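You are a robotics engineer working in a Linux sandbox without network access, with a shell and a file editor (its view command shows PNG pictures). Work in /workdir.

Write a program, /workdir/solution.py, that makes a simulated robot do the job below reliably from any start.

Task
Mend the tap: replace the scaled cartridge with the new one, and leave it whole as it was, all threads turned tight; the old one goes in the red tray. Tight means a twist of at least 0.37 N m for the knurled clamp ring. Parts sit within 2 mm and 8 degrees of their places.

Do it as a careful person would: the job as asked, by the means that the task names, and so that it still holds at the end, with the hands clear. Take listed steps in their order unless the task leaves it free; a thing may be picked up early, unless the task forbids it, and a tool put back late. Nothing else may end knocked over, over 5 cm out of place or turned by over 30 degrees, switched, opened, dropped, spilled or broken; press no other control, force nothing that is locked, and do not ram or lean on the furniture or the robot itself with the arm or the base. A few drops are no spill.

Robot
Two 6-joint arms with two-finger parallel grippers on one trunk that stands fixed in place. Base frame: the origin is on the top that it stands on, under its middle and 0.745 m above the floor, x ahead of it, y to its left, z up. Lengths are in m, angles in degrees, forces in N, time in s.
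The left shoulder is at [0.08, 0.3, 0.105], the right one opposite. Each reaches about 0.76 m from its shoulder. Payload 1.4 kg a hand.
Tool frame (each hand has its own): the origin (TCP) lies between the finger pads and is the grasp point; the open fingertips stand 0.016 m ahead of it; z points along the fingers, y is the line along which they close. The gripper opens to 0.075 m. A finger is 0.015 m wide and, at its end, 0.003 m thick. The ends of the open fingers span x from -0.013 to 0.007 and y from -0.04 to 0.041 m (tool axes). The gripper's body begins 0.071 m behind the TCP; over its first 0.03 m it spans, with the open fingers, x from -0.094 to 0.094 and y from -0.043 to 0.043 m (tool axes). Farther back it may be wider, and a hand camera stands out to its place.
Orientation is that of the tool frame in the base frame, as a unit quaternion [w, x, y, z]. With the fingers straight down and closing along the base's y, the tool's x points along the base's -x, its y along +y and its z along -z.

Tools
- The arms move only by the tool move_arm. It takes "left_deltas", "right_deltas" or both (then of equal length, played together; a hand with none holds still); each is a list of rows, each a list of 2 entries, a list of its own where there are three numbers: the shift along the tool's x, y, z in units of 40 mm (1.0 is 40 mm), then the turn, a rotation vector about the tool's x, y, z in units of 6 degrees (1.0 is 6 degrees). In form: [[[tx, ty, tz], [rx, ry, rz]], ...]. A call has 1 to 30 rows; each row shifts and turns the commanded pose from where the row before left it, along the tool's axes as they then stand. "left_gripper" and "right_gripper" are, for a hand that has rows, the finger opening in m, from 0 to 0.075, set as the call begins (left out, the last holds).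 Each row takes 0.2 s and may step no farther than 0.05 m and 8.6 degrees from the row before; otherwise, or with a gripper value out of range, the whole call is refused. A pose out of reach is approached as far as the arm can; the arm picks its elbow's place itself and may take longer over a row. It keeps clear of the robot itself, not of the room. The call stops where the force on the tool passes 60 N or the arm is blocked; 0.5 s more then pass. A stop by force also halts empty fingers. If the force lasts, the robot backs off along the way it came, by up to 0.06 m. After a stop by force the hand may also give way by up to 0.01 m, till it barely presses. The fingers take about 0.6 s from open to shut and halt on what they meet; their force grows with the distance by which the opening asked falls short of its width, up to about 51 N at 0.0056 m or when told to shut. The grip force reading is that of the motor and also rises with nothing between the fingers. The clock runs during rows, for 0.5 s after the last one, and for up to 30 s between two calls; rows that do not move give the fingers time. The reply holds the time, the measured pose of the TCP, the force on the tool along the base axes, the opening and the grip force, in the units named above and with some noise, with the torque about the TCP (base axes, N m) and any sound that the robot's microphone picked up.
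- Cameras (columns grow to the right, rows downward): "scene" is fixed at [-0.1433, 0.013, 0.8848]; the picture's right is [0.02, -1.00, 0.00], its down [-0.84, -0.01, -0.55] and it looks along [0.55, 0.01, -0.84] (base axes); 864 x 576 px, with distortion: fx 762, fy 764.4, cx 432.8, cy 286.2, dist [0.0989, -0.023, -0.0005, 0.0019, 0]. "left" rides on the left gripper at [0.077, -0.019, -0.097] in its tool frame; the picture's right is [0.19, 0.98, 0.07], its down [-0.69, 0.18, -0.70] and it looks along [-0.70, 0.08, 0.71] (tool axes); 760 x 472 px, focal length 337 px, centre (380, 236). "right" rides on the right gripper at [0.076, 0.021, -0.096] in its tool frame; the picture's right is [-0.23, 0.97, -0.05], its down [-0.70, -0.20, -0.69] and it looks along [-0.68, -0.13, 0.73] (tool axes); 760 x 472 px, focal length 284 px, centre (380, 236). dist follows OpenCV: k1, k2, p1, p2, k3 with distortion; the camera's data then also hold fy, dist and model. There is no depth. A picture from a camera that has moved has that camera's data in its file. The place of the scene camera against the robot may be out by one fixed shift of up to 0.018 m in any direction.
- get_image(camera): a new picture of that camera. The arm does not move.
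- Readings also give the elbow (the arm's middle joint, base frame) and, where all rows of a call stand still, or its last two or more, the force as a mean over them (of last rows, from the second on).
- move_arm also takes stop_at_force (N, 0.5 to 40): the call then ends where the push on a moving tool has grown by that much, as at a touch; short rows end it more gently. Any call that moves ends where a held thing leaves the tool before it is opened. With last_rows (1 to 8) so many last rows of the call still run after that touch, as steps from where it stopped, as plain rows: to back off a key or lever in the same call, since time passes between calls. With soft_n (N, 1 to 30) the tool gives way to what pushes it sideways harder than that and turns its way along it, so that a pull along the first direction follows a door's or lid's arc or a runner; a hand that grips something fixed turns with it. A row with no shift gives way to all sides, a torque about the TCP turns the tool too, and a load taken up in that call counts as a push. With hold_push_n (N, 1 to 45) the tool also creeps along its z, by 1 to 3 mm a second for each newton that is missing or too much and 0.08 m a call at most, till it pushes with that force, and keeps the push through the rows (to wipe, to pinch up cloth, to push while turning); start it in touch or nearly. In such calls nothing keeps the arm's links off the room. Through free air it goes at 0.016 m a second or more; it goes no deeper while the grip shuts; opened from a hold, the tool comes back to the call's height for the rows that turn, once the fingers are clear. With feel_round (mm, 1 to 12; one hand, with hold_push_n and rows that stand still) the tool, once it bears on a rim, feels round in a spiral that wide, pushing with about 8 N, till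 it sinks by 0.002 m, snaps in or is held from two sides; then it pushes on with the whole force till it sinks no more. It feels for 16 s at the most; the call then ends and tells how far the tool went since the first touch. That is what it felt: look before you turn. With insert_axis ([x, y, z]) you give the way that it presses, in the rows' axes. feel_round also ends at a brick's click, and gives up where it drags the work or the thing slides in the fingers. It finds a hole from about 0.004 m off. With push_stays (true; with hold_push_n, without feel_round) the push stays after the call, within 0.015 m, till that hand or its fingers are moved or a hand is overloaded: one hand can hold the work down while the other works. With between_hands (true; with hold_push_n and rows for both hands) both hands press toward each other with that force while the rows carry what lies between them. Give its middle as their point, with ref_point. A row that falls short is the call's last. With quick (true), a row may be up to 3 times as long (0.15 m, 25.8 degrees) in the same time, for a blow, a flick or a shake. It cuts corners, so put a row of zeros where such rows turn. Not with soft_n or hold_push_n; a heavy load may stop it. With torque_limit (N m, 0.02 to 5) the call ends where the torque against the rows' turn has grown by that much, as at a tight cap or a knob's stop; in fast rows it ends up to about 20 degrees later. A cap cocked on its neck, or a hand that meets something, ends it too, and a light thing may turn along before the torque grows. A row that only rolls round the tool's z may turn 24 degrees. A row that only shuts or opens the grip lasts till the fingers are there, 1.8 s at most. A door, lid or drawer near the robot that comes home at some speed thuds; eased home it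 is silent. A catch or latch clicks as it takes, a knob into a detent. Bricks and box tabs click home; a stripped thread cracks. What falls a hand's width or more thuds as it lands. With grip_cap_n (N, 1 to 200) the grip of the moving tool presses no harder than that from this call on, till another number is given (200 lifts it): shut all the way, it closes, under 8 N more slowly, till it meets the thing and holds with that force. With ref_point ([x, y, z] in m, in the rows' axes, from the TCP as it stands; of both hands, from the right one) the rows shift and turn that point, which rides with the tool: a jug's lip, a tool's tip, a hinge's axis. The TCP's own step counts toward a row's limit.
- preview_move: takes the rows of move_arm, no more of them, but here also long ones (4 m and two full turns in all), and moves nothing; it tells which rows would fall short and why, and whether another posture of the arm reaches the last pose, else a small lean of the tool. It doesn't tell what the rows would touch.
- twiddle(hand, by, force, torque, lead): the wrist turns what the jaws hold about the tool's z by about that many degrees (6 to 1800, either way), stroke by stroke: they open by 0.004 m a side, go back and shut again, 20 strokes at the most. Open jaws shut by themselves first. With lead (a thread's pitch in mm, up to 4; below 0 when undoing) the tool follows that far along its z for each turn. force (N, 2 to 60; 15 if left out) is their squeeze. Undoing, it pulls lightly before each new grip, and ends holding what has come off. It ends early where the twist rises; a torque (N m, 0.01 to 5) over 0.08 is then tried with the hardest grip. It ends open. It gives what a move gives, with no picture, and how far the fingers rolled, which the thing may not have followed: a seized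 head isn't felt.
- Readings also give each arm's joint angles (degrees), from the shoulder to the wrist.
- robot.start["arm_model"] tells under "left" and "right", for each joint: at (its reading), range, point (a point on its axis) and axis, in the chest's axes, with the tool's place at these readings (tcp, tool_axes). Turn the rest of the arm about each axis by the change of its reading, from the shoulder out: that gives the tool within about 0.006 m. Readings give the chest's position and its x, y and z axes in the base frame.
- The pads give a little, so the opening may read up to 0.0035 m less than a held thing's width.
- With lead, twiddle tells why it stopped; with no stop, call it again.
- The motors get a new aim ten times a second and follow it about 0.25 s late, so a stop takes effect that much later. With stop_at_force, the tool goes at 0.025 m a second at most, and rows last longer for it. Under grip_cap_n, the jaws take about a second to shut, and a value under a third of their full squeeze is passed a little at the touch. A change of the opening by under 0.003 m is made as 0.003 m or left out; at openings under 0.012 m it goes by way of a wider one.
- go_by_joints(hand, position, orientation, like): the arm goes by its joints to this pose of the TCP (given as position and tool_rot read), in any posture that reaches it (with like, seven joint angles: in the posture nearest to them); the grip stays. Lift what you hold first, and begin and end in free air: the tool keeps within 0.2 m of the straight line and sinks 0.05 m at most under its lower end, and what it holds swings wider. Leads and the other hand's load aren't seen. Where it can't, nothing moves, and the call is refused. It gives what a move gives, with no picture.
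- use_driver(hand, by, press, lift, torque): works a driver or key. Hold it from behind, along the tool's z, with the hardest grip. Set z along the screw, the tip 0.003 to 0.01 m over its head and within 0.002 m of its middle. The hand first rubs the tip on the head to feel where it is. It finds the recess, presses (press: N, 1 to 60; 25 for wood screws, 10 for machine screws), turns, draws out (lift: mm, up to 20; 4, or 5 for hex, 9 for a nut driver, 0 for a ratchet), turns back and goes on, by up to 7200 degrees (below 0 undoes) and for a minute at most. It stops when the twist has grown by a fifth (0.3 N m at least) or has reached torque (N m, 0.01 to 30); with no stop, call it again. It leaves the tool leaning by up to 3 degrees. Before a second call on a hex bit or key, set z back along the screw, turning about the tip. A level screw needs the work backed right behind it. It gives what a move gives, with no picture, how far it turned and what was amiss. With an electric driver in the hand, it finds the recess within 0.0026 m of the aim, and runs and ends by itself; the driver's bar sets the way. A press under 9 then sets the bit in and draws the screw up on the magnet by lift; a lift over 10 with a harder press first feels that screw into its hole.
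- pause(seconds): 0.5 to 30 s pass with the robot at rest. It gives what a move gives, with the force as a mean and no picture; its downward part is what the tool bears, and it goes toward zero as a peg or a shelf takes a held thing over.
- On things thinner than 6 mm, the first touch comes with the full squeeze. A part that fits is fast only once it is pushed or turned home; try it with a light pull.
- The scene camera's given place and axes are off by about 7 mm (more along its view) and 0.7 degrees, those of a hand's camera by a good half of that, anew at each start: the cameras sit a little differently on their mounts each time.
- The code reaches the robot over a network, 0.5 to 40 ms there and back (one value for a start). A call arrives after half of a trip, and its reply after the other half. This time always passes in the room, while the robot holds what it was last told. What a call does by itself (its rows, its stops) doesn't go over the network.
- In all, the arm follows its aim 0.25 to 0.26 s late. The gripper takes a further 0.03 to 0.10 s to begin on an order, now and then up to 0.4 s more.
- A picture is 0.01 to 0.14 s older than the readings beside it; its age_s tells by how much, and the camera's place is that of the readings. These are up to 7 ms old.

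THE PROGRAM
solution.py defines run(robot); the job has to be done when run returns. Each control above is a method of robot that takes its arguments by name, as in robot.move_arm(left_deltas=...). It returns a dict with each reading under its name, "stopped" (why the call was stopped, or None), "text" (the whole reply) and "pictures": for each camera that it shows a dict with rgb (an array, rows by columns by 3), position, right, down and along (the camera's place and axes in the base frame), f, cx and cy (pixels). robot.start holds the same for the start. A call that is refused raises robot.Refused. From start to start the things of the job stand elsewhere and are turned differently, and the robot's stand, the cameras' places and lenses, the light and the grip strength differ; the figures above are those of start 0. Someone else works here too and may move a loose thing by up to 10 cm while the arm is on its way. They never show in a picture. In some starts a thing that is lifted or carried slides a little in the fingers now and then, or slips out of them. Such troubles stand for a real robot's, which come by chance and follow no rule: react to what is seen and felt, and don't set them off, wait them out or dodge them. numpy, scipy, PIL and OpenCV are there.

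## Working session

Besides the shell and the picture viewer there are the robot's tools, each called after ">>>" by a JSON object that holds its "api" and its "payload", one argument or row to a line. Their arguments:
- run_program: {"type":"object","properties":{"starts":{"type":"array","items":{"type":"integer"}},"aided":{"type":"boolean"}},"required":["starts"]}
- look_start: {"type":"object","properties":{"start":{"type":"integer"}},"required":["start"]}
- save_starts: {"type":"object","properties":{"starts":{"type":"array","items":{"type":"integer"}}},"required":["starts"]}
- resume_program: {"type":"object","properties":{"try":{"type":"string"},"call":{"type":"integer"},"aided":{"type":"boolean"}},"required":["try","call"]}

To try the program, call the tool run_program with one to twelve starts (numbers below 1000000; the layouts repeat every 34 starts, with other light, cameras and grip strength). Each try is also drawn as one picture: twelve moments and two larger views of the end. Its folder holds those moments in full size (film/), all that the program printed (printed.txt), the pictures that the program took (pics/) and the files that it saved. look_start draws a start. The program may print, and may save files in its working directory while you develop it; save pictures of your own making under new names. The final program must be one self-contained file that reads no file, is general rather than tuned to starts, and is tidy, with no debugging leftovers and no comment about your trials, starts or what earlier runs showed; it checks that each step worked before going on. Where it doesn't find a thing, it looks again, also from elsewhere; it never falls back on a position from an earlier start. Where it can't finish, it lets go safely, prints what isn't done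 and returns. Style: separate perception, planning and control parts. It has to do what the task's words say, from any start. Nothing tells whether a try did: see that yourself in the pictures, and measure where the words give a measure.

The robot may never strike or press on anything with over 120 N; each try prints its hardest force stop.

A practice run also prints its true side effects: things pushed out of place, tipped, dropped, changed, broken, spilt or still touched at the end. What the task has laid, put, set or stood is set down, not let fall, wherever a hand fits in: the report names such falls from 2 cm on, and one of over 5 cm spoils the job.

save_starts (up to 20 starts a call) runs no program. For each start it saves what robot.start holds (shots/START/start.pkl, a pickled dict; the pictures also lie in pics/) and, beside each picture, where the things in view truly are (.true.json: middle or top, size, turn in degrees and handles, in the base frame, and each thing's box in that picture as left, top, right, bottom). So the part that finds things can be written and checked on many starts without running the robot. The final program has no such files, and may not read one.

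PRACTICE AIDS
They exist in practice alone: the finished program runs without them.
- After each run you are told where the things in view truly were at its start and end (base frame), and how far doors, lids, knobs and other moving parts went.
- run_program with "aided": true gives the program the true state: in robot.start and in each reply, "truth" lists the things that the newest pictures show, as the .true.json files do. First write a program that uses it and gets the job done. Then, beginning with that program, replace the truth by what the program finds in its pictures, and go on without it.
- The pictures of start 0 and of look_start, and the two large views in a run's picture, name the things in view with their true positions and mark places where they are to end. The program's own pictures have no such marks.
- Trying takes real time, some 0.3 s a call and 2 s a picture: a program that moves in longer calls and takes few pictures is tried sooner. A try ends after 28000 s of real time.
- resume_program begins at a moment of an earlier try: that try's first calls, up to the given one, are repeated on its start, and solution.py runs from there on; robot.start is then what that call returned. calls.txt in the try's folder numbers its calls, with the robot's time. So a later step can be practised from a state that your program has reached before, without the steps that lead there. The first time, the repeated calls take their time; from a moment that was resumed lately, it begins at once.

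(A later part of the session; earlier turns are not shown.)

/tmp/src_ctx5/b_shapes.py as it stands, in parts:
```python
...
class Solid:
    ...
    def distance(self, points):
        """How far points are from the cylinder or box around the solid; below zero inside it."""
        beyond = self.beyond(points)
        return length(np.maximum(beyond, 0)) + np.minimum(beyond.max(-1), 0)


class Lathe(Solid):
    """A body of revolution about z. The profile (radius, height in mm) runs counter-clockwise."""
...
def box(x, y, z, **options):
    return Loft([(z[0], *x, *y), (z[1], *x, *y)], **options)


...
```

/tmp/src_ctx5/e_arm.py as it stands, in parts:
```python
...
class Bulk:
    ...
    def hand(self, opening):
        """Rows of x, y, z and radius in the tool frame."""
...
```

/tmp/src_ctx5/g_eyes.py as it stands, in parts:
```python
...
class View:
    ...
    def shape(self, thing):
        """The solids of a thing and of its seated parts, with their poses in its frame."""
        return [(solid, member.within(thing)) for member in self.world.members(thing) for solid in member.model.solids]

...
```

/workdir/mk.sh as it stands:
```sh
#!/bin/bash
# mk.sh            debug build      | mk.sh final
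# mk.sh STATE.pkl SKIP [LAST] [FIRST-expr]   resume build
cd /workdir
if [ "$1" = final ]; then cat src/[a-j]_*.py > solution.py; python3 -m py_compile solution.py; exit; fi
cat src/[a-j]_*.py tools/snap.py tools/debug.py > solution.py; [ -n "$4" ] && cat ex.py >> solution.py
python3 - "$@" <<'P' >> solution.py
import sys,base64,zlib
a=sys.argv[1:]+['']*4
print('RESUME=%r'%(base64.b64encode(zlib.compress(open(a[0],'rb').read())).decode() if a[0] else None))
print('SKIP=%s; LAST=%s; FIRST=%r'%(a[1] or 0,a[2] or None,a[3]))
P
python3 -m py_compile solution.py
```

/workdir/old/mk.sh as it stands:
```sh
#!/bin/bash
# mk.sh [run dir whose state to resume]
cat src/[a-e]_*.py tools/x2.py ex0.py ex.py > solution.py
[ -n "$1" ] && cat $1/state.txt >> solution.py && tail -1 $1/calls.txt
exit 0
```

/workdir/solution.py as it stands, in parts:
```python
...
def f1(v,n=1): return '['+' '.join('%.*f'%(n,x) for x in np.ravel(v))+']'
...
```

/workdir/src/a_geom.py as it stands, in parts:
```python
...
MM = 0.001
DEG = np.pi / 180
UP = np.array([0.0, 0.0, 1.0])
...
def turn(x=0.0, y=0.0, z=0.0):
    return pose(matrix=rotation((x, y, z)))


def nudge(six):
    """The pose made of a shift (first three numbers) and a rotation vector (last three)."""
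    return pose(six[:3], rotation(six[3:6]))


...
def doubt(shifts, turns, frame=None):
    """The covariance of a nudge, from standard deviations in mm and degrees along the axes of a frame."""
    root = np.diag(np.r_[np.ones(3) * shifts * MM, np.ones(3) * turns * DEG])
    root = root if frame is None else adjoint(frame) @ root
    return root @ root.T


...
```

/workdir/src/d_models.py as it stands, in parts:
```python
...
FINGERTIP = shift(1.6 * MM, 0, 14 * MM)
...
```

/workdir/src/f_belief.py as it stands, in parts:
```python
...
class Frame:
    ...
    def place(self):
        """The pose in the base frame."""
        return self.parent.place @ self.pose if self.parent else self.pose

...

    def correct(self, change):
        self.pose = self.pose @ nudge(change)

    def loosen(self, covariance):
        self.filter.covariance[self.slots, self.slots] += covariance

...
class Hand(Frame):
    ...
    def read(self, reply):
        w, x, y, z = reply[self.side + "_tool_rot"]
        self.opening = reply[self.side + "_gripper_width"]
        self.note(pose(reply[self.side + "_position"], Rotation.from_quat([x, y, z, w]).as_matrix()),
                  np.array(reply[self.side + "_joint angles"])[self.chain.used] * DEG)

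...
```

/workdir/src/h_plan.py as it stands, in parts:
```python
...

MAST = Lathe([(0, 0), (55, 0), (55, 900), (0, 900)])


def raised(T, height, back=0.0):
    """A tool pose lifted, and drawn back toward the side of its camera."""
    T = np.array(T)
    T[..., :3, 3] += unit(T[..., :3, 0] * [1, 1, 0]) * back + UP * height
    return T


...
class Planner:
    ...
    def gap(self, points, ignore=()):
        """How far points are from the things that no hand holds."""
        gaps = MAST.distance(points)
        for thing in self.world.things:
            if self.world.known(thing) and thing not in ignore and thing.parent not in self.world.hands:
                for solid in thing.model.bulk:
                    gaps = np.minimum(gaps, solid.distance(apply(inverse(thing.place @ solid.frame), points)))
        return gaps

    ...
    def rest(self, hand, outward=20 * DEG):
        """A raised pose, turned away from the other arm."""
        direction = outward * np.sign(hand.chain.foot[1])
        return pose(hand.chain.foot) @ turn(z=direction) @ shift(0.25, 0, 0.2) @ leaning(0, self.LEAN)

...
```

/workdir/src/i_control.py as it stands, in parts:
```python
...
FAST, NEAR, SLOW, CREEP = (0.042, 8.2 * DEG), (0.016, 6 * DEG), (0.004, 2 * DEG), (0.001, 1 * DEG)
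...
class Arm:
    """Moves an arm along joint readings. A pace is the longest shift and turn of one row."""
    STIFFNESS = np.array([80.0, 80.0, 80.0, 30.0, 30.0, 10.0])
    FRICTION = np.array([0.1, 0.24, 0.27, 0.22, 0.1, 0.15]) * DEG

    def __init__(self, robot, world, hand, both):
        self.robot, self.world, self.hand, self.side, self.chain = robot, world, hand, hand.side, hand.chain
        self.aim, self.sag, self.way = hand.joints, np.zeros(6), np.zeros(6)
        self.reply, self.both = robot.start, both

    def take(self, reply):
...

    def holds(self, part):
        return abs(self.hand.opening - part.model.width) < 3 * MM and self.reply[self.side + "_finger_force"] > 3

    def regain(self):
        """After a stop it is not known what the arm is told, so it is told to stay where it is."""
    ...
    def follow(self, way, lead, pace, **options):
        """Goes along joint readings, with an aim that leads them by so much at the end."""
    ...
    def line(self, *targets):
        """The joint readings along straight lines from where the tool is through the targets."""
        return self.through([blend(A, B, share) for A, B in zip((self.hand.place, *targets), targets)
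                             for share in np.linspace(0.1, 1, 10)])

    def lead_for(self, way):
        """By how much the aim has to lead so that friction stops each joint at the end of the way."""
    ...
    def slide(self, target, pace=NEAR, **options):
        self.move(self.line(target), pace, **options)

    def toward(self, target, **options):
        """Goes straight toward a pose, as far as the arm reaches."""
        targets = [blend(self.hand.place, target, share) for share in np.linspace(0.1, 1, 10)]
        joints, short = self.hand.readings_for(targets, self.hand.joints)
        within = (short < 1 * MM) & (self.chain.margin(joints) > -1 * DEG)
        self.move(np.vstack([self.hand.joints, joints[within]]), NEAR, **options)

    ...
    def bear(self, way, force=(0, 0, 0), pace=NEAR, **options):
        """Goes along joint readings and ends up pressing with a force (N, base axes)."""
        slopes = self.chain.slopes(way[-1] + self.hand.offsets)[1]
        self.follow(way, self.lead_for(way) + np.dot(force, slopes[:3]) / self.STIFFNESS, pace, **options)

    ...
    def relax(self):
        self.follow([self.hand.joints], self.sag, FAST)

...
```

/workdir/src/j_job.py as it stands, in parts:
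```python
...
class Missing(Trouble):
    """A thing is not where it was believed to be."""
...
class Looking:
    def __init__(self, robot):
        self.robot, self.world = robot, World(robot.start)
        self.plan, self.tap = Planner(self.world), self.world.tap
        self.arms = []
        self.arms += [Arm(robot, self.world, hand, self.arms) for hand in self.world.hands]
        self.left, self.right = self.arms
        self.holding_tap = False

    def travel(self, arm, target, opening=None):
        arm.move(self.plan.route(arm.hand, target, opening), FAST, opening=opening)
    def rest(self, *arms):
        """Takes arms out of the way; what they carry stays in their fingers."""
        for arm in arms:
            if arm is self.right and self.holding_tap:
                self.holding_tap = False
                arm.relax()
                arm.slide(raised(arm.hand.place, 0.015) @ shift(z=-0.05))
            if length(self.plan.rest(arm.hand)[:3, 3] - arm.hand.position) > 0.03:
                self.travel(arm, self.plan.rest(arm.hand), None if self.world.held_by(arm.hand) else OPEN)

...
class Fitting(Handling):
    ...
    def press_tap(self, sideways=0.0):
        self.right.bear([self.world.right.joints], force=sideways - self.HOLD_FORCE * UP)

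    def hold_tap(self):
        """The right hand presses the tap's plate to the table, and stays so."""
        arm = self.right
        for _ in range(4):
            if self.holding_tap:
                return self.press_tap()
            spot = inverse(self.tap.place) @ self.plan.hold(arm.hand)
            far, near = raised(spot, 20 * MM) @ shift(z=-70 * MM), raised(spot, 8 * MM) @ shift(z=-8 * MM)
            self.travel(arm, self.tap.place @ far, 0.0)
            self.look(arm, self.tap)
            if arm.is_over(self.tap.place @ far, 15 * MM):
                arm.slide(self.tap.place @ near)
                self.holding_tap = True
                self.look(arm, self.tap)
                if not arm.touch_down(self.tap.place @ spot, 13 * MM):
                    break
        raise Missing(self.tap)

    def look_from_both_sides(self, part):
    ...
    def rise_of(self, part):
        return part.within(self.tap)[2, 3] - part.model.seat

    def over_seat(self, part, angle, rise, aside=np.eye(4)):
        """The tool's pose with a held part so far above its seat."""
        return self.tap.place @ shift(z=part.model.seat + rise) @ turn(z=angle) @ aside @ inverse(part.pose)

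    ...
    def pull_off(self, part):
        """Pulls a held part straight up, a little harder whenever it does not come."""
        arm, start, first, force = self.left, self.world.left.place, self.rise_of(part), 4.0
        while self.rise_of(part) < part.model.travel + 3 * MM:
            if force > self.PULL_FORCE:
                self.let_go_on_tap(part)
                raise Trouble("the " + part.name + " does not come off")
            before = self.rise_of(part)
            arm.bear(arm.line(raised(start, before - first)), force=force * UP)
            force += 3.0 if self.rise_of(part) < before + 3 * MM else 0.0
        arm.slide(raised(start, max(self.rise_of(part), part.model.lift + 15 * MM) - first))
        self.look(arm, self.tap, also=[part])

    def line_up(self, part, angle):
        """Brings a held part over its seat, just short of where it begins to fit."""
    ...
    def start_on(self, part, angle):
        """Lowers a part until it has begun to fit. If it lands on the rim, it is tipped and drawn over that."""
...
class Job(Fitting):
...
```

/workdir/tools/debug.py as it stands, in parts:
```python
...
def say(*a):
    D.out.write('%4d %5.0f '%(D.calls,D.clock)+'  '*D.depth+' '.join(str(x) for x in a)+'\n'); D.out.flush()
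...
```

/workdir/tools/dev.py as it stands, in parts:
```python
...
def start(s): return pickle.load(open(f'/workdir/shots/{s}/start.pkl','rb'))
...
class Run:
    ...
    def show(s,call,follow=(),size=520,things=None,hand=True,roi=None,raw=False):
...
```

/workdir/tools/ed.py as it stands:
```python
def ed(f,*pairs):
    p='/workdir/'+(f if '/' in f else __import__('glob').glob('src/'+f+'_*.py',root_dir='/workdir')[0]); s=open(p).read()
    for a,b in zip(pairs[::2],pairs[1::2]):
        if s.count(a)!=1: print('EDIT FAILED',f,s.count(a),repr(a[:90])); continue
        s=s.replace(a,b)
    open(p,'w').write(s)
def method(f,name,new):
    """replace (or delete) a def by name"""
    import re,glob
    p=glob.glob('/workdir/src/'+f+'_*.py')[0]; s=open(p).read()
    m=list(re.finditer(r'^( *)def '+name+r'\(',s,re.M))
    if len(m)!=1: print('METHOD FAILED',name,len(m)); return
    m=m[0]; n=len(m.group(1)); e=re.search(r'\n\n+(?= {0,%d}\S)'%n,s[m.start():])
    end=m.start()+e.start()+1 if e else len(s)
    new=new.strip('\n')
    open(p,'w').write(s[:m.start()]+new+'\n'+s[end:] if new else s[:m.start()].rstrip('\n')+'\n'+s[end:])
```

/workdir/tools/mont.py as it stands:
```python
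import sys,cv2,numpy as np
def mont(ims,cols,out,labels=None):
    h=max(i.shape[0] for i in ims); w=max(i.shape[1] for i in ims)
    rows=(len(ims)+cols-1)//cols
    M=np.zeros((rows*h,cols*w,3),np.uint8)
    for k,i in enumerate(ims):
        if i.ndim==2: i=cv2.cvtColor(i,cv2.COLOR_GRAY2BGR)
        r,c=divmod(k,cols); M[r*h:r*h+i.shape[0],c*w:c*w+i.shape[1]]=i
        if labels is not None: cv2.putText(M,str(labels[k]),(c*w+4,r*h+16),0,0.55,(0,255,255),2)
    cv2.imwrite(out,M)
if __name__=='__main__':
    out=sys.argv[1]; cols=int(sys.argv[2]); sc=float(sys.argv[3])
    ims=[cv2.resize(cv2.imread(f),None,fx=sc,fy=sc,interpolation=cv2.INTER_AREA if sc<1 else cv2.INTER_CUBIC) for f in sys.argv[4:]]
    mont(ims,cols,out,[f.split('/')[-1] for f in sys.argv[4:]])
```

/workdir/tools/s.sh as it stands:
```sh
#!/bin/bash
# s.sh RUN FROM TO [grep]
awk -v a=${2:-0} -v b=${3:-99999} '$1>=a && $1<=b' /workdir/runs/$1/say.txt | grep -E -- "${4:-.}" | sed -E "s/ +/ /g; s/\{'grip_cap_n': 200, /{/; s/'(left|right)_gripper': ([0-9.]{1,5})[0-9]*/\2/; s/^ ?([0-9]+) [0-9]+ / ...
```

View /tmp/m.png

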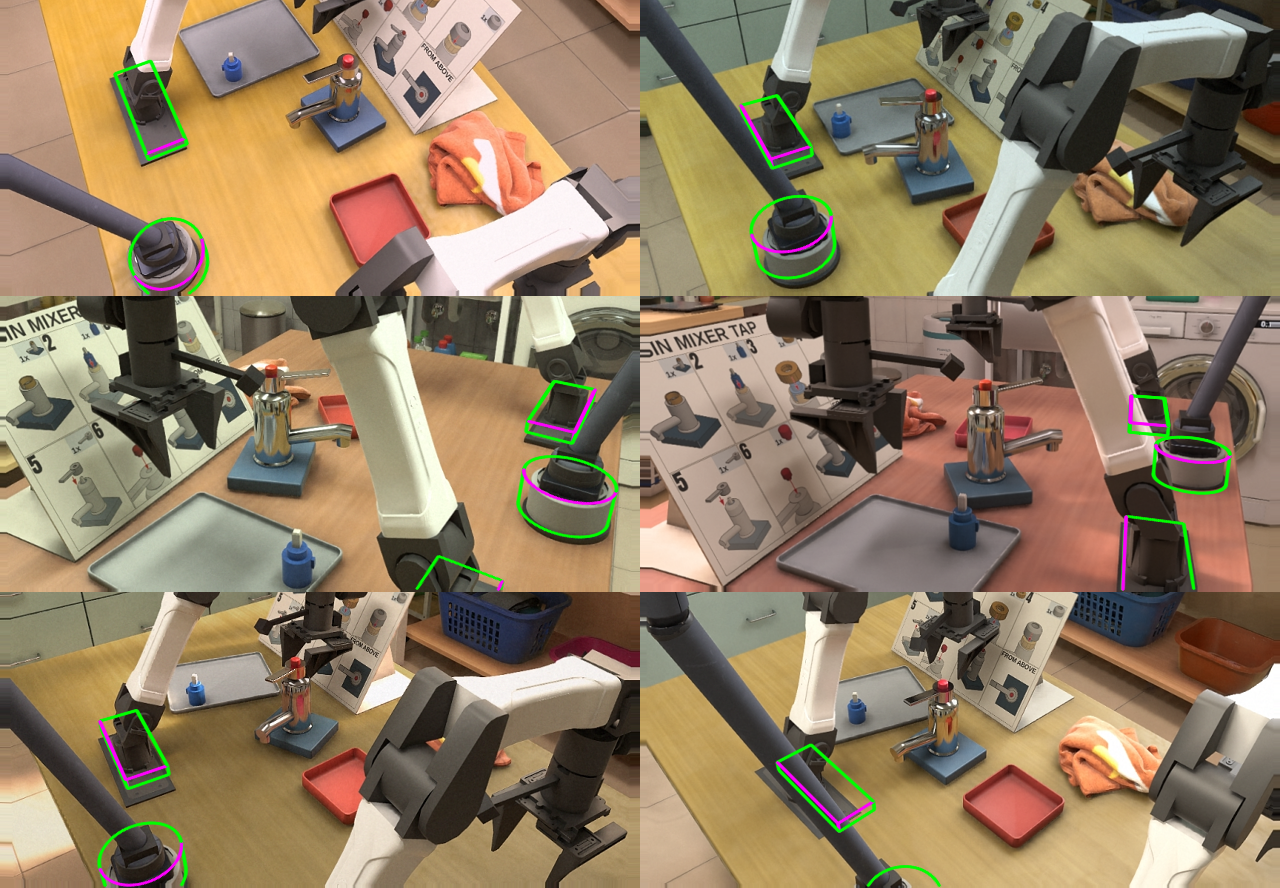

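```bash
cd /workdir && W=150 tools/s.sh 023_start3 133 141; echo; W=140 tools/s.sh 023_start7 385 420 'bear|ontap|>'
```

```text
133 l 1 [390.6 129.2 148.9] w8.1 g55 F [3 -1 -13] Tz0.05 
133 bear [0 0 13] miss [0.0 -0.7 0.7 -0.1 -0.2 -0.0] ontap[0.6 0.2 1.5 0.2 0.2 -0.0]
134 l 1 [390.9 129.7 149.6] w8.1 g55 F [6 -4 -14] Tz0.07 
134 bear [0 0 16] miss [0.3 -0.2 0.7 -0.1 -0.1 -0.0] ontap[0.1 0.4 2.2 0.1 0.2 -0.1]
135 l 1 [390.3 129.3 151.9] w8.1 g55 F [4 -2 -16] Tz0.05 
135 bear [0 0 19] miss [-0.3 -0.6 2.3 -0.2 -0.1 0.2] ontap[0.7 -0.2 4.5 0.1 0 0.1]
136 l 2 [390.2 129.8 157.8] w8.1 g55 F [1 -1 -18] Tz0.05 
136 bear [0 0 22] miss [-0.4 0 5.9 -0.3 -0.5 0.1] ontap[0.3 0.2 10.5 0.5 -0.1 0.1]
137 l 1 [389.7 129.8 175.2] w8.1 g54 F [2 -2 -11] Tz0.02 
137 bear [0 0 22] miss [-1.3 0.4 17.3 -1.0 -1.5 0.1] ontap[1.2 0.8 28.0 1.4 -0.8 0.1]
138 l 2 [398.4 127.5 234.7] w8.1 g55 F [-1 1 -0] Tz0.03 
138 bear [0 0 22] miss [-2.6 4.2 59.7 -5.4 -10.1 0.5] 
138 !! TROUBLE Trouble a pose is out of reach
138 >recover _
138 >get_clear
138 >discard old cartridge
138 >take_off old cartridge
138 >pick_up old cartridge _ grip_to_remove
138 >rest right
139 r 4 [397.7 81.5 24.6] w0.0 g42 F [-1 -0 -0] Tz-0.04 
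140 r 5 [400.1 36.2 58.1] w0.0 g42 F [4 3 -2] Tz-0.05 
141 r 14 {0.075} [293.0 -383.8 199.7] w75.0 g0 F [2 0 2] Tz-0.04 
141 >set_down left old cartridge _ red tray

387 >close_on left lever
389 >hold_tap
390 bear [0 0 -24] miss [0.0 0 0.0 0 0 -0.0] 
390 >line_up lever 0
392 see l lever 0.51/0.50 n268 d[-0.2 0.1 0.2 0.2 0.2 0.1] held[3.9 0.2 21.7 -0.3 21.9 -0.1] ontap[-4.0 2.6 24.9 -0.3 0.4 1.0] TRUE[-4 2 25 
393 see r lever 0.50/0.50 n218 d[-0.4 -1.1 -0.2 0.2 0 0.1] held[4.0 0.2 21.5 -0.4 21.9 -0.1] ontap[-4.3 2.0 24.8 -0.2 0.5 1.0] TRUE[-4 2 25 
396 see l lever 0.51/0.53 n272 d[0.0 0.1 -0.1 0 0 0.0] held[4.0 0.3 21.6 -0.4 21.9 -0.1] ontap[0.1 0.4 15.0 -0.3 -0.1 0.1] TRUE[-0 -1 15 0 0
397 see r lever 0.51/0.51 n207 d[0.4 -0.6 -0.3 0.2 0.1 -0.0] held[4.0 0.3 21.6 -0.4 21.9 -0.1] ontap[0.4 0.1 14.8 -0.2 0 0.1] TRUE[-0 -1 15 
399 >start_on lever 0
400 bear miss [0.1 -0.7 -4.3 -0.1 0.2 -0.3] ontap[0.6 0.2 6.1 -0.2 -0.1 -0.3]
400 >push_home lever
401 bear miss [0.5 0.2 -1.0 0.1 -0.2 -0.1] ontap[0.1 0.5 0.2 -0.1 0 -0.4]
402 bear miss [0.5 0.2 0.1 -0.1 -0.3 -0.1] ontap[0.1 0.7 0.2 0.2 -0.1 -0.4]
403 bear miss [0.4 -0.3 -0.5 -0.1 -0.3 -0.1] ontap[0.6 0.8 -0.5 0.2 -0.1 -0.5]
404 bear miss [0.2 0.6 -1.3 0.2 -0.2 -0.2] ontap[-0.2 0.1 -1.9 -0.1 0.2 -0.5]
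405 bear miss [-0.1 0.4 -0.5 0.5 -0.2 -0.2] ontap[0 -0.1 -2.4 -0.2 0.4 -0.5]
406 bear miss [-0.2 0.3 -0.7 0.1 -0.5 -0.2] ontap[0.2 0 -3.1 0.3 0.2 -0.5]
407 bear miss [0 0.1 -3.4 0.3 0 -0.2] ontap[0.2 0 -6.5 -0.3 0.2 -0.5]
408 bear miss [-1.0 0.9 -1.5 0.2 -0.2 -0.2] ontap[-0.2 -1.1 -8.0 -0.1 0.2 -0.6]
409 bear miss [-1.4 0.7 -1.2 0.2 0.1 -0.3] ontap[0.2 -1.4 -9.2 -0.3 0 -0.6]
409 >let_go_on_tap lever
415 see l lever 0.56/0.56 n283 d[0 0 0.8 -1.1 0.3 -0.3] ontap[0.6 0.9 -0.4 0 0.2 -0.8] TRUE[0 0 -0 0 0 -1]
416 see r lever 0.56/0.56 n203 d[0.8 -0.5 0.2 0.2 -0.4 -0.3] ontap[1.1 0.6 -0.3 0.2 -0.2 -1.1] TRUE[0 0 -0 0 0 -1]
416 >confirm_seated lever
416 >withdraw
416 >rest left
417 >rest right
```

```bash
cd /workdir && W=140 tools/s.sh 023_start3 342 460 'bear.*ontap|see . lever|>start|>push|!!' | sed -E 's/miss \[[^]]*\] //; s/ d\[[^]]*\]//' | cut -c1-135
```

```text
343 see l lever 0.49/0.50 n272 held[3.8 0.3 21.0 -0.5 21.6 -0.1] ontap[-1.5 -0.6 23.9 0.1 0.9 0.5] TRUE[-2 -2 24 0
344 see r lever None n0 held[3.8 0.3 21.0 -0.5 21.6 -0.1] ontap[-1.5 -0.6 23.9 0.1 0.9 0.5] TRUE[-2 -2 24 0 0 0]
346 see l lever 0.50/0.50 n270 held[3.8 0.4 21.0 -0.6 21.6 -0.1] ontap[-0.4 -2.1 16.0 -0.4 0.3 -0.1] TRUE[0 -5 17 0
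347 see r lever None n0 held[3.8 0.4 21.0 -0.6 21.6 -0.1] ontap[-0.4 -2.1 16.0 -0.4 0.3 -0.1] TRUE[0 -5 17 0 0 -1]
349 see l lever 0.50/0.50 n272 held[3.8 0.4 21.0 -0.7 21.6 -0.1] ontap[-1.0 -0.8 16.9 -0.2 0.1 0.0] TRUE[-1 -4 17 0 0 -
350 see r lever None n0 held[3.8 0.4 21.0 -0.7 21.6 -0.1] ontap[-1.0 -0.8 16.9 -0.2 0.1 0.0] TRUE[-1 -4 17 0 0 -1]
352 >start_on lever 0
353 bear ontap[0.2 -0.5 12.3 0.3 0.1 -0.1]
354 bear ontap[-0.9 0.2 11.9 0.3 -0.1 0.1]
355 bear ontap[1.7 2.2 18.4 -3.5 3.4 0.2]
356 see l lever 0.53/0.53 n270 held[3.7 0.5 21.1 -0.8 21.6 -0.1] ontap[1.9 2.4 18.6 -3.4 3.3 0.2] TRUE[4 1 18 0 0 -1]
357 see r lever None n0 held[3.7 0.5 21.1 -0.8 21.6 -0.1] ontap[1.9 2.4 18.6 -3.4 3.3 0.2] TRUE[4 1 18 0 0 -1]
358 bear ontap[0.8 2.1 9.7 -3.7 3.9 0.1]
359 bear ontap[-1.2 2.6 6.2 -3.3 3.7 0.3]
360 bear ontap[-0.8 2.6 0.6 -0.6 0.6 0.2]
360 >push_home lever
361 bear ontap[-0.4 3.1 -0.2 -0.6 0.6 0.2]
362 bear ontap[-0.3 2.9 -0.6 -0.4 0.4 0.1]
363 bear ontap[-0.4 2.8 -1.6 -0.7 0.6 0.2]
364 bear ontap[-0.6 2.7 -2.7 -0.5 0.8 0.1]
365 bear ontap[-0.5 2.5 -3.4 -0.3 0.6 0.1]
366 bear ontap[-0.3 2.5 -7.2 -0.8 0.9 0.1]
367 bear ontap[-0.8 1.2 -7.9 -0.5 0.8 0.1]
368 bear ontap[-0.7 1.3 -9.6 -0.7 0.8 -0.0]
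370 l 1 [388.8 131.1 154.5] w37.3 g55 F [-1 -1 3] Tz0.04 !! stopped in row 1 (right hand): the arm was blocked (hand on something outsi
372 !! TROUBLE Stopped stopped in row 1 (right hand): the arm was blocked (hand on something outside); the commanded pose is now the me
376 see l lever 0.61/0.61 n282 ontap[0.2 2.6 -1.2 0.2 -0.2 -0.3] TRUE[0 -1 1 0 0 -1]
378 see l lever 0.58/0.58 n278 ontap[-0.1 2.7 -1.1 0.1 0 -0.3] TRUE[0 -1 1 0 0 -1]
381 bear [0 0 4] ontap[0.5 2.5 -0.6 0.1 0 -0.4]
382 bear [0 0 7] ontap[0.4 2.7 -0.3 0.2 0 -0.3]
383 bear [0 0 10] ontap[0.6 2.7 0.2 0.1 0.1 -0.1]
384 bear [0 0 13] ontap[0.0 3.2 0.9 0.1 0 -0.3]
385 bear [0 0 16] ontap[0.9 2.8 1.0 0.1 -0.1 -0.3]
386 bear [0 0 19] ontap[1.2 2.8 1.5 0.2 0 -0.3]
387 bear [0 0 22] ontap[5.8 12.6 68.4 10.6 -6.1 -0.3]
389 see l lever 0.47/0.48 n261 held[7.0 0.2 23.2 -0.2 22.8 -0.0] ontap[0.2 1.4 69.1 -0.3 0.3 0.1] TRUE[-0 -1 7
391 see l lever 0.56/0.59 n261 held[6.8 0.2 23.3 -0.2 22.7 -0.0]
398 see l lever 0.57/0.56 n281 err[5 4 1 0]
400 see l lever 0.58/0.58 n280 err[5 4 1 0]
402 see l lever 0.55/0.57 n278 err[5 5 1 1]
408 see l lever 0.50/0.51 n270 held[5.4 0.3 21.8 -0.5 22.0 -0.1] ontap[-1.2 1.0 23.5 -0.3 0.9 1.0] TRUE[-1 -1 2
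409 see r lever None n0 held[5.4 0.3 21.8 -0.5 22.0 -0.1] ontap[-1.2 1.0 23.5 -0.3 0.9 1.0] TRUE[-1 -2 23 0 0 0]
411 see l lever 0.51/0.51 n268 held[5.4 0.4 22.0 -0.7 22.0 -0.1] ontap[-1.3 -0.4 16.1 0 0.4 0.3] TRUE[-1 -3 16 0 0 0
412 see r lever None n0 held[5.4 0.4 22.0 -0.7 22.0 -0.1] ontap[-1.3 -0.4 16.1 0 0.4 0.3] TRUE[-1 -3 16 0 0 0]
413 >start_on lever 0
414 bear ontap[-0.1 -0.5 12.7 0.3 -0.1 -0.1]
415 bear ontap[0.4 -0.6 12.2 0.4 -0.1 -0.1]
416 bear ontap[2.2 1.9 18.1 -3.5 3.3 -0.3]
417 see l lever 0.55/0.55 n268 held[5.3 0.4 22.0 -0.7 22.0 -0.1] ontap[2.2 2.3 18.6 -3.3 3.3 -0.1] TRUE[3 1 17 0 0 -1
418 see r lever None n0 held[5.3 0.4 22.0 -0.7 22.0 -0.1] ontap[2.2 2.3 18.6 -3.3 3.3 -0.1] TRUE[3 1 17 0 0 -1]
419 bear ontap[1.7 1.6 12.8 -3.7 3.6 -0.1]
420 bear ontap[0.1 2.0 12.9 -2.5 3.0 0.1]
421 bear ontap[0.6 2.1 13.2 1.3 -0.4 -0.2]
422 bear ontap[0.9 2.1 12.3 1.3 -0.7 -0.3]
423 bear ontap[-3.0 0.2 15.8 -0.1 -4.7 -0.1]
424 see l lever 0.49/0.49 n268 held[5.3 0.5 22.1 -0.8 22.0 -0.2] ontap[-2.4 -0.3 14.8 -0.1 -4.6 -0.4] TRUE[-4 -2 14 0 0
425 see r lever None n0 held[5.3 0.5 22.1 -0.8 22.0 -0.2] ontap[-2.4 -0.3 14.8 -0.1 -4.6 -0.4] TRUE[-4 -2 14 0 0 -1]
426 bear ontap[-3.6 -1.7 12.6 -0.2 -4.7 -0.1]
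427 bear ontap[3.8 -1.4 13.0 0.5 -5.1 -0.2]
428 bear ontap[2.9 -1.2 12.3 0.6 -0.4 -0.4]
429 bear ontap[1.0 -0.2 12.0 0.7 -0.5 -0.2]
430 bear ontap[2.8 -3.7 17.5 3.1 3.7 -0.3]
431 see l lever 0.52/0.53 n272 held[5.3 0.5 22.1 -0.8 22.0 -0.2] ontap[2.4 -3.4 17.1 3.1 3.8 -0.2] TRUE[3 -7 12 0 0 -1]
432 see r lever None n0 held[5.3 0.5 22.1 -0.8 22.0 -0.2] ontap[2.4 -3.4 17.1 3.1 3.8 -0.2] TRUE[3 -7 12 0 0 -1]
433 bear ontap[0.6 -3.5 12.6 3.2 3.8 -0.1]
434 bear ontap[-1.8 3.6 6.0 3.3 3.6 0.0]
435 bear ontap[-1.2 2.9 0.1 -0.3 0.7 -0.1]
435 >push_home lever
436 bear ontap[-0.8 3.0 -0.5 -0.4 0.6 -0.1]
437 bear ontap[-0.4 2.8 -0.9 0 0.4 -0.2]
438 bear ontap[-1.0 2.9 -1.5 -0.4 0.6 0.0]
439 bear ontap[-0.7 2.3 -3.1 -0.2 0.8 -0.0]
440 bear ontap[-0.4 2.4 -3.2 0.1 0.6 -0.2]
441 bear ontap[-0.5 2.3 -7.3 -0.5 1.0 -0.1]
442 bear ontap[-1.2 1.5 -8.7 -0.1 0.8 -0.2]
443 bear ontap[-1.1 1.3 -10.0 -0.3 0.8 -0.1]
449 see l lever 0.60/0.60 n279 ontap[0.6 2.3 -1.5 0.2 0.6 -0.5] TRUE[0 -1 1 0 0 -1]
450 see r lever None n0 ontap[0.6 2.3 -1.5 0.2 0.6 -0.5] TRUE[0 -1 1 0 0 -1]
```

```bash
cd /workdir && for s in 3 7; do echo == $s; grep -E "heard|>push_home|>pull_off" runs/023_start$s/say.txt | sed -E 's/ +/ /g' | cut -c1-170; done; W=140 tools/s.sh 023_start7 200 384 'bear.*ontap|>start|>push' | sed -E 's/miss \[[^]]*\] //' | tr '\n' ';' ; export OMP_NUM_THREADS=1; cat > /tmp/k.py <<'EOF'
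exec(open('/workdir/tools/dev.py').read())
r=Run('023_start3')
ims=[r.show(449,follow=('tap','lever'),things=('tap','dome','lever'),size=600),r.show(411,follow=('tap','lever'),things=('tap','dome','lever'),size=600)]
ims=[cv2.copyMakeBorder(i,0,600-i.shape[0],0,600-i.shape[1],0) for i in ims]
cv2.imwrite('/tmp/m.png',np.hstack(ims))
EOF
python3 /tmp/k.py
```

```text
== 3
 24 40 >pull_off lever
 30 45 . move l 1 [389.9 130.4 194.3] w37.3 g55 F [-2 1 -2] Tz0.00 ## heard: pop
 48 66 >pull_off dome
 50 68 . move l 2 [391.1 130.4 126.6] w55.5 g55 F [-1 0 -2] Tz0.01 ## heard: pop
 129 206 >pull_off old cartridge
 172 258 >push_home new cartridge
 206 294 >push_home clamp ring
 322 468 >push_home dome
 360 507 >push_home lever
 364 512 . move l 3 [388.6 131.3 152.8] w37.3 g55 F [-2 -1 15] Tz0.06 ## the right forearm leant on something, up to 6 N | heard: snap
 380 528 >pull_off lever
 387 534 . move l 1 [395.5 128.1 225.4] w37.2 g55 F [-3 2 -2] Tz0.01 ## the right forearm leant on something, up to 13 N | heard: pop | stops so far: 1
 435 588 >push_home lever
 439 593 . move l 3 [388.9 131.1 154.2] w37.3 g55 F [-0 0 16] Tz0.05 ## the right forearm leant on something, up to 12 N | heard: snap | stops so far: 1
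== 7
 25 42 >pull_off lever
 28 44 . move l 1 [367.0 104.6 176.6] w37.4 g52 F [2 -1 -0] Tz-0.01 ## heard: pop
 47 66 >pull_off dome
 49 67 . move l 2 [364.9 106.1 130.5] w55.1 g52 F [-0 -0 -1] Tz0.04 ## heard: pop
 121 191 >pull_off old cartridge
 188 278 >push_home new cartridge
 237 339 >push_home clamp ring
 371 529 >push_home dome
 373 531 . move l 2 [356.9 115.7 118.5] w55.8 g52 F [-2 -1 3] Tz-0.02 ## heard: snap
 400 560 >push_home lever
 404 565 . move l 3 [357.0 115.8 152.5] w37.4 g52 F [-2 -2 11] Tz0.09 ## heard: snap
236 >start_on clamp ring 0;237 bear ontap[-1.2 -0.1 4.3 -0.1 0.2 -0.0];237 >push_home clamp ring;238 bear ontap[-0.8 -0.1 3.6 0.5 -0.5 -0.0];363 >start_on dome 0;364 bear ontap[-0.8 -1.3 21.3 0 -0.1 0.0];365 bear ontap[0.3 -1.5 20.7 0 0.1 -0.0];366 bear ontap[1.8 1.9 29.7 -3.7 3.3 -0.0];369 bear ontap[1.8 0.1 21.3 -4.1 3.4 0.0];370 bear ontap[-1.8 -0.8 14.7 -4.0 3.7 0.0];371 bear ontap[-1.4 -1.3 10.6 -1.1 0.4 0.0];371 >push_home dome;372 bear ontap[-0.4 -1.4 1.3 -1.2 0.2 0.0];373 bear ontap[-0.9 -1.3 -0.1 -1.0 0.2 -0.0];374 bear ontap[-0.5 -1.6 -0.8 -1.1 0.2 0.0];375 bear ontap[-0.3 -1.8 -1.3 -1.1 0.3 0.0];376 bear ontap[-0.5 -2.1 -2.0 -1.5 0.4 0.0];
```

View /tmp/m.png

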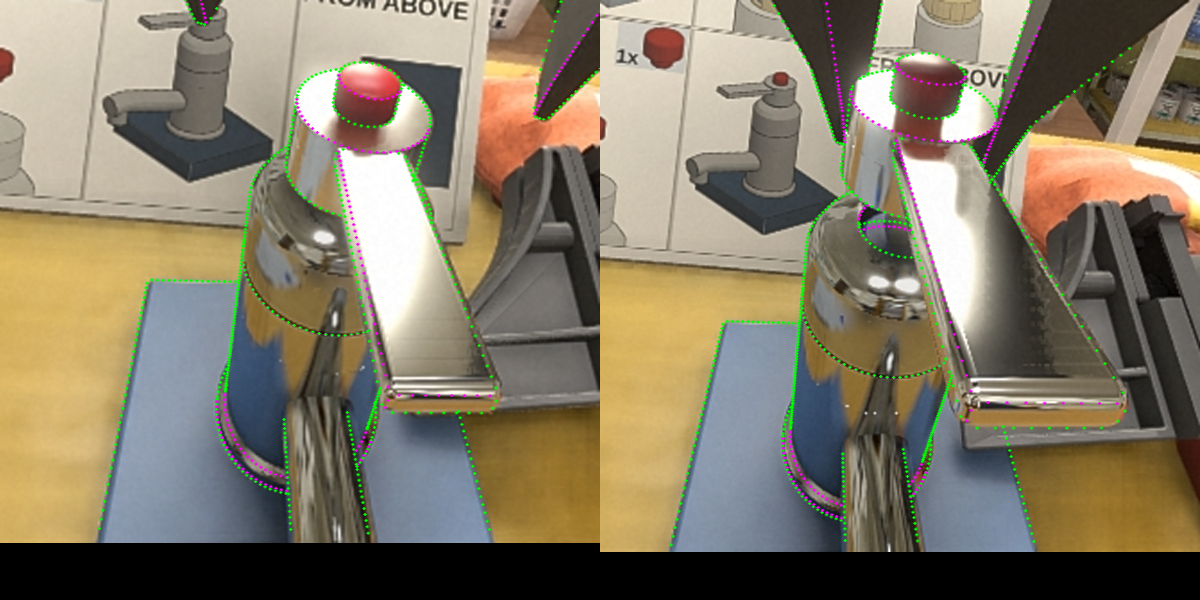

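```bash
cd /workdir && W=175 tools/s.sh 023_start3 303 333 | sed -E 's/miss \[[^]]*\] //; s/ d\[[^]]*\]//; s/## the right forearm leant on something/##/' | grep -v "^3[01][0-9] l\|tap 0\." ; export OMP_NUM_THREADS=1; cat > /tmp/k.py <<'EOF'
exec(open('/workdir/tools/dev.py').read())
for n in ('023_start3','023_start7'):
  r=Run(n)
  for c in (min(r.looks),max(r.looks)):
    for t in (r.start['truth'] if c<10 else r.looks[c]['truth']+r.looks[c-1]['truth']):
        if t['name'] in ('dome cover','mixer lever','spare basin mixer'): print(n,c,{k:v for k,v in t.items() if k in ('name','centre','foot_top_z','yaw','size')})
EOF
python3 /tmp/k.py
```

```text
303 see r dome None n0 held[3.7 -0.1 20.9 0.1 22.2 0.0] ontap[0 1.2 63.7 -0.1 0.6 0.0] TRUE[1 2 63 0 0 0]
305 see l dome 0.66/0.67 n165 held[3.6 -0.1 20.9 0.2 22.4 0.0] ontap[-0.4 0.4 25.5 -0.4 0.2 -0.0] TRUE[-0 0 26 0 0 0]
306 see r dome None n0 held[3.6 -0.1 20.9 0.2 22.4 0.0] ontap[-0.3 0.4 25.5 -0.4 0.2 -0.0] TRUE[-0 0 26 0 0 0]
307 >start_on dome 0
308 bear ontap[0.7 -1.3 21.4 0.2 -0.1 -0.0]
309 bear ontap[-0.3 -0.8 21.0 0.1 -0.1 -0.0]
310 bear ontap[2.8 1.8 28.9 -3.5 3.2 0.0]
311 see l dome 0.66/0.67 n166 held[3.7 -0.1 21.0 0.2 22.4 0.0] ontap[2.1 2.6 28.5 -3.6 3.2 0.0] TRUE[3 3 26 0 0 0]
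312 see r dome None n0 held[3.7 -0.1 21.0 0.2 22.4 0.0] ontap[2.2 2.6 28.5 -3.6 3.2 0.0] TRUE[4 4 26 0 0 0]
313 bear ontap[1.0 1.7 21.0 -3.7 3.5 0.0]
314 bear ontap[-0.6 1.9 20.9 -2.7 2.9 0.0]
315 bear ontap[0.3 1.8 22.3 1.1 -0.6 0.0]
316 bear ontap[1.1 1.4 21.9 0.9 -0.5 -0.0]
317 bear ontap[-2.8 0.9 27.1 0 -4.9 0.0]
318 see l dome 0.64/0.65 n165 held[3.7 -0.1 21.0 0.3 22.5 0.1] ontap[-2.0 0.2 26.1 -0.3 -4.9 0.0] TRUE[-3 0 24 0 0 0]
319 see r dome None n0 held[3.7 -0.1 21.0 0.3 22.5 0.1] ontap[-1.9 0.2 26.1 -0.3 -4.9 0.0] TRUE[-3 0 24 0 0 0]
320 l 4 [384.6 137.3 139.9] w55.5 g55 F [-3 1 3] Tz0.07 ##, up to 5 N
320 bear ontap[-3.3 -1.5 21.6 -0.3 -5.3 0.0]
321 l 5 [384.1 132.7 140.1] w55.5 g55 F [-1 1 2] Tz0.04 
321 bear ontap[1.1 -2.1 21.8 0.1 -4.7 0.0]
322 l 4 [385.6 130.3 128.9] w55.5 g55 F [-1 2 -1] Tz0.00 ##, up to 4 N
322 bear ontap[2.0 -1.2 10.0 -1.0 0.1 0.0]
322 >push_home dome
323 l 4 [385.8 130.5 119.7] w55.5 g55 F [-4 2 2] Tz-0.02 ##, up to 4 N
323 bear ontap[1.6 -1.0 0.7 -1.1 0.5 0.0]
324 l 1 [386.5 131.6 119.3] w55.5 g55 F [2 0 6] Tz0.02 
324 bear ontap[0.7 -0.1 0.4 -0.7 0.1 0.0]
325 l 3 [386.0 130.4 118.8] w55.5 g55 F [-1 1 7] Tz-0.04 
325 bear ontap[1.8 -0.7 -0.1 -0.7 0.1 0.0]
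326 l 3 [386.1 130.6 118.3] w55.5 g54 F [-1 1 11] Tz0.01 
326 bear ontap[1.6 -0.6 -0.6 -0.8 0.2 -0.0]
327 l 3 [386.0 130.9 117.8] w55.5 g55 F [-4 2 15] Tz0.00 
327 bear ontap[1.3 -0.8 -1.1 -0.9 0.2 0.0]
327 >let_go_on_tap dome
328 l 3 [386.8 130.8 119.6] w55.5 g55 F [-2 1 1] Tz-0.02 ##, up to 5 N
329 l 1 {0.075} [386.6 131.1 119.1] w74.5 g0 F [1 -0 1] Tz0.01 ##, up to 5 N
330 l 3 [386.2 131.3 140.2] w74.5 g0 F [-1 1 -2] Tz0.03 ##, up to 4 N
331 l 4 {0.075} [364.8 142.2 163.6] w74.5 g0 F [1 -1 1] Tz-0.01 
332 see l dome 0.69/0.69 n158 ontap[0.5 0.1 1.0 -0.1 0.2 -0.0] TRUE[1 0 2 0 0 0]
333 see r dome None n0 ontap[0.5 0.1 1.0 -0.1 0.2 0.0] TRUE[1 0 2 0 0 0]
333 >confirm_seated dome
333 >attempt put_on lever
333 >put_on lever
333 >fetch lever
333 >pick_up lever _ choose_grip
333 >grasp left lever choose_grip
023_start3 1 {'name': 'spare basin mixer', 'centre': [0.36, 0.126, 0.053], 'size': [0.13, 0.174, 0.12], 'yaw': -84.0, 'foot_top_z': [-0.007, 0.113]}
023_start3 1 {'name': 'dome cover', 'centre': [0.392, 0.129, 0.114], 'size': [0.056, 0.056, 0.033], 'yaw': -84.0, 'foot_top_z': [0.098, 0.131]}
023_start3 1 {'name': 'mixer lever', 'centre': [0.359, 0.126, 0.15], 'size': [0.038, 0.105, 0.034], 'yaw': -84.0, 'foot_top_z': [0.134, 0.167]}
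023_start3 450 {'name': 'spare basin mixer', 'centre': [0.358, 0.128, 0.053], 'size': [0.13, 0.174, 0.12], 'yaw': -87.0, 'foot_top_z': [-0.007, 0.113]}
023_start3 450 {'name': 'dome cover', 'centre': [0.39, 0.129, 0.115], 'size': [0.056, 0.056, 0.033], 'yaw': -87.0, 'foot_top_z': [0.099, 0.132]}
023_start3 450 {'name': 'mixer lever', 'centre': [0.356, 0.128, 0.15], 'size': [0.038, 0.105, 0.034], 'yaw': -88.0, 'foot_top_z': [0.134, 0.167]}
023_start3 450 {'name': 'spare basin mixer', 'centre': [0.358, 0.128, 0.053], 'size': [0.13, 0.174, 0.12], 'yaw': -87.0, 'foot_top_z': [-0.007, 0.113]}
023_start3 450 {'name': 'dome cover', 'centre': [0.39, 0.129, 0.115], 'size': [0.056, 0.056, 0.033], 'yaw': -87.0, 'foot_top_z': [0.099, 0.132]}
023_start3 450 {'name': 'mixer lever', 'centre': [0.356, 0.128, 0.15], 'size': [0.038, 0.105, 0.034], 'yaw': -88.0, 'foot_top_z': [0.134, 0.167]}
023_start7 1 {'name': 'spare basin mixer', 'centre': [0.332, 0.11, 0.051], 'size': [0.13, 0.174, 0.12], 'yaw': -99.0, 'foot_top_z': [-0.009, 0.111]}
023_start7 1 {'name': 'dome cover', 'centre': [0.364, 0.105, 0.112], 'size': [0.056, 0.056, 0.033], 'yaw': -99.0, 'foot_top_z': [0.095, 0.128]}
023_start7 1 {'name': 'mixer lever', 'centre': [0.331, 0.11, 0.148], 'size': [0.038, 0.105, 0.034], 'yaw': -99.0, 'foot_top_z': [0.131, 0.165]}
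023_start7 416 {'name': 'spare basin mixer', 'centre': [0.328, 0.126, 0.051], 'size': [0.13, 0.174, 0.12], 'yaw': -113.0, 'foot_top_z': [-0.009, 0.111]}
023_start7 416 {'name': 'dome cover', 'centre': [0.357, 0.114, 0.112], 'size': [0.056, 0.056, 0.033], 'yaw': -113.0, 'foot_top_z': [0.095, 0.128]}
023_start7 416 {'name': 'mixer lever', 'centre': [0.327, 0.127, 0.148], 'size': [0.038, 0.105, 0.034], 'yaw': -114.0, 'foot_top_z': [0.131, 0.165]}
023_start7 416 {'name': 'spare basin mixer', 'centre': [0.328, 0.126, 0.051], 'size': [0.13, 0.174, 0.12], 'yaw': -113.0, 'foot_top_z': [-0.009, 0.111]}
023_start7 416 {'name': 'dome cover', 'centre': [0.357, 0.114, 0.112], 'size': [0.056, 0.056, 0.033], 'yaw': -113.0, 'foot_top_z': [0.095, 0.128]}
023_start7 416 {'name': 'mixer lever', 'centre': [0.327, 0.127, 0.148], 'size': [0.038, 0.105, 0.034], 'yaw': -114.0, 'foot_top_z': [0.131, 0.165]}
```

```bash
cd /workdir && export OMP_NUM_THREADS=1 OPENBLAS_NUM_THREADS=1; python3 - <<'EOF'
exec(open('tools/ed.py').read())
ed('i','np.array([80.0, 80.0, 80.0, 30.0, 30.0, 10.0])','np.array([80.0, 80.0, 80.0, 10.0, 10.0, 10.0])',
'''        """Goes along joint readings and ends up pressing with a force (N, base axes)."""
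        slopes = self.chain.slopes(way[-1] + self.hand.offsets)[1]
        self.follow(way, self.lead_for(way) + np.dot(force, slopes[:3]) / self.STIFFNESS, pace, **options)''',
'''        """Goes along joint readings and ends up pressing with a force at the fingertips (N, base axes)."""
        tool, slopes = self.chain.slopes(way[-1] + self.hand.offsets)
        wrench = np.r_[force, np.cross(tool[:3, :3] @ FINGERTIP[:3, 3], force)]
        self.follow(way, self.lead_for(way) + wrench @ slopes / self.STIFFNESS, pace, **options)''',
'''    def holds(self, part):''','''    def heard(self, sound):
        return any(sound in line for line in self.reply["text"].splitlines() if line.startswith("heard"))

    def holds(self, part):''')
ed('h','''MAST = Lathe([(0, 0), (55, 0), (55, 900), (0, 900)])
''','''MAST = Lathe([(0, 0), (55, 0), (55, 900), (0, 900)])
FOOTPLATE = box((-52, 52), (-116, 116), (0, 36))  # under each arm, with the room that the robot keeps from it
''','''        gaps = MAST.distance(points)
''','''        gaps = np.min([MAST.distance(points), *(FOOTPLATE.distance(points - h.chain.foot) for h in self.world.hands)], 0)
''')
ed('f','''    def correct(self, change):
        self.errors = self.errors + change''','''    def strain(self):
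        """Notes that a great load has come or gone, under which the joints give unread."""
        self.loosen(np.diag(np.repeat([0, 1 * DEG], 6) ** 2))

    def correct(self, change):
        self.errors = self.errors + change''')
ed('j','''        self.holding_tap = False

    def travel''','''        self.holding_tap, self.holding_joints = False, None

    def travel''',
'''                arm.relax()
                arm.slide(raised(arm.hand.place, 0.015)''','''                arm.relax()
                arm.hand.strain()
                arm.toward(raised(arm.hand.place, 0.015)''',
'''        self.right.bear([self.world.right.joints], force=sideways - self.HOLD_FORCE * UP)
''','''        self.right.bear([self.holding_joints], sideways - self.HOLD_FORCE * UP)
        self.world.right.strain()
        self.tap.loosen(doubt((0.7, 0.7, 0), (0, 0, 0.7)))
''','''                    break
        raise Missing(self.tap)''','''                    break
                self.holding_joints = arm.hand.joints
        raise Missing(self.tap)''',
'''            force += 3.0 if self.rise_of(part) < before + 3 * MM else 0.0
        arm.slide(raised(start, max(self.rise_of(part), part.model.lift + 15 * MM) - first))''',
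'''            force = max(force + 3.0 - 0.3 * (self.rise_of(part) - before) / MM, 4.0)
        arm.toward(raised(start, part.model.lift + 15 * MM - first))''')
EOF
cat > ex.py <<'EOF'
def ex(j):
    w=j.world; L,R=j.arms; part=w.dome
    R.regain(); L.regain(); j.rest(R); j.hold_tap()
    rng=np.random.default_rng(0)
    def at(*a): return j.over_seat(part,0,0,nudge(np.array(a)*([MM]*3+[DEG]*3)))
    def snap(tag):
        if L.heard('snap'): say('RESULT',tag); return True
    def trial(b):
        for f in (4,8,12):
            L.bear(L.line(at(*b)),-f*UP,SLOW)
            if snap('plain %d'%f): return
        for a in np.arange(4)*90*DEG:
            L.bear(L.line(at(*b)),-12*UP+5*(j.tap.place@turn(z=a))[:3,0],NEAR)
            if snap('side %d'%(a/DEG)): return
        for a in np.arange(4)*90*DEG:
            L.bear(L.line(at(*b+[0,0,0,3*np.cos(a),3*np.sin(a),0])),-12*UP,NEAR)
            if snap('tilt %d'%(a/DEG)): return
        for a in (10,-10):
            L.bear(L.line(at(*b+[0,0,0,0,0,a])),-12*UP,NEAR)
            if snap('spin'): return
        for f in (20,28):
            L.bear(L.line(at(*b)),-f*UP,NEAR)
            if snap('force %d'%f): return
        say('RESULT none')
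    for k in range(8):
        b=np.r_[rng.normal(size=2)*3,0,rng.normal(size=2)*1.2,0]*(k>0); say('TRIAL',f1(b)); trial(b)
        L.relax()
        for f in (4,6,8,10,12):
            L.bear(L.line(at(0,0,0,0,0,0)),f*UP,NEAR)
            if j.rise_of(part)>4*MM: break
        if j.rise_of(part)>19*MM: j.line_up(part,0); j.start_on(part,0)
    Job.withdraw=lambda s:None
EOF
ls runs/023_start3/*.pkl | tr '\n' ' '; ./mk.sh runs/023_start3/state_307.pkl 20 20 "[('x',ex,j)]"
```

```text
runs/023_start3/looks.pkl runs/023_start3/moves.pkl runs/023_start3/state_0.pkl runs/023_start3/state_12.pkl runs/023_start3/state_122.pkl runs/023_start3/state_138.pkl runs/023_start3/state_150.pkl runs/023_start3/state_165.pkl runs/023_start3/state_171.pkl runs/023_start3/state_189.pkl runs/023_start3/state_197.pkl runs/023_start3/state_205.pkl runs/023_start3/state_213.pkl runs/023_start3/state_267.pkl runs/023_start3/state_292.pkl runs/023_start3/state_300.pkl runs/023_start3/state_307.pkl runs/023_start3/state_333.pkl runs/023_start3/state_341.pkl runs/023_start3/state_352.pkl runs/023_start3/state_372.pkl runs/023_start3/state_398.pkl runs/023_start3/state_406.pkl runs/023_start3/state_41.pkl runs/023_start3/state_413.pkl runs/023_start3/state_454.pkl runs/023_start3/state_64.pkl 
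```

>>> {"api": "resume_program", "payload": {
  "try": "023_start3",
  "call": 327,
  "aided": true
}}

```text
start 3: the program ran to its end; ended at 695 s after 175 calls; force stops 0; side effects: mt body is still touched; mt dome is still touched; picture: runs/024_start3/film.png
truly, at the start (base frame, m): spare basin mixer middle [0.36, 0.126, 0.053], turned -84.0 degrees; new cartridge middle [0.24, 0.309, 0.031], turned -108.0 degrees; dome cover middle [0.392, 0.129, 0.114], turned -84.0 degrees; mixer lever middle [0.359, 0.126, 0.15], turned -84.0 degrees; lever plug middle [0.392, 0.129, 0.16], turned -84.0 degrees; red tray top [0.342, -0.089, -0.003], turned -94.0 degrees; grey spares tray middle [0.301, 0.375, -0.001], turned -87.0 degrees; mixer leaflet middle [0.589, 0.242, 0.126], turned -90.0 degrees; red tray middle [0.342, -0.089, 0.007], turned -94.0 degrees; orange t-shirt middle [0.559, -0.079, 0.015], its own corners (two of the hem, then the upper outer ends) [[0.61, -0.057, -0.004], [0.555, -0.085, -0.005], [0.528, -0.016, -0.006], [0.6, -0.195, -0.005]], the middle of its top edge [0.513, -0.113, -0.005], 22% lying open
truly, at the end (base frame, m): spare basin mixer middle [0.358, 0.135, 0.053], turned -93.0 degrees; new cartridge middle [0.388, 0.133, 0.113], turned -90.0 degrees; dome cover middle [0.39, 0.133, 0.114], turned -94.0 degrees; mixer lever middle [0.348, 0.376, 0.014], turned -21.0 degrees; lever plug middle [0.36, 0.407, 0.024], turned -21.0 degrees; red tray middle [0.34, -0.108, 0.007], turned -102.0 degrees; mixer leaflet middle [0.589, 0.242, 0.126], turned -90.0 degrees; orange t-shirt middle [0.559, -0.079, 0.016], its own corners (two of the hem, then the upper outer ends) [[0.61, -0.057, -0.004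], [0.555, -0.085, -0.005], [0.528, -0.016, -0.006], [0.6, -0.195, -0.005]], the middle of its top edge [0.513, -0.113, -0.005], 22% lying open; grey spares tray middle [0.301, 0.375, -0.001], turned -87.0 degrees
The tap is mended.
```

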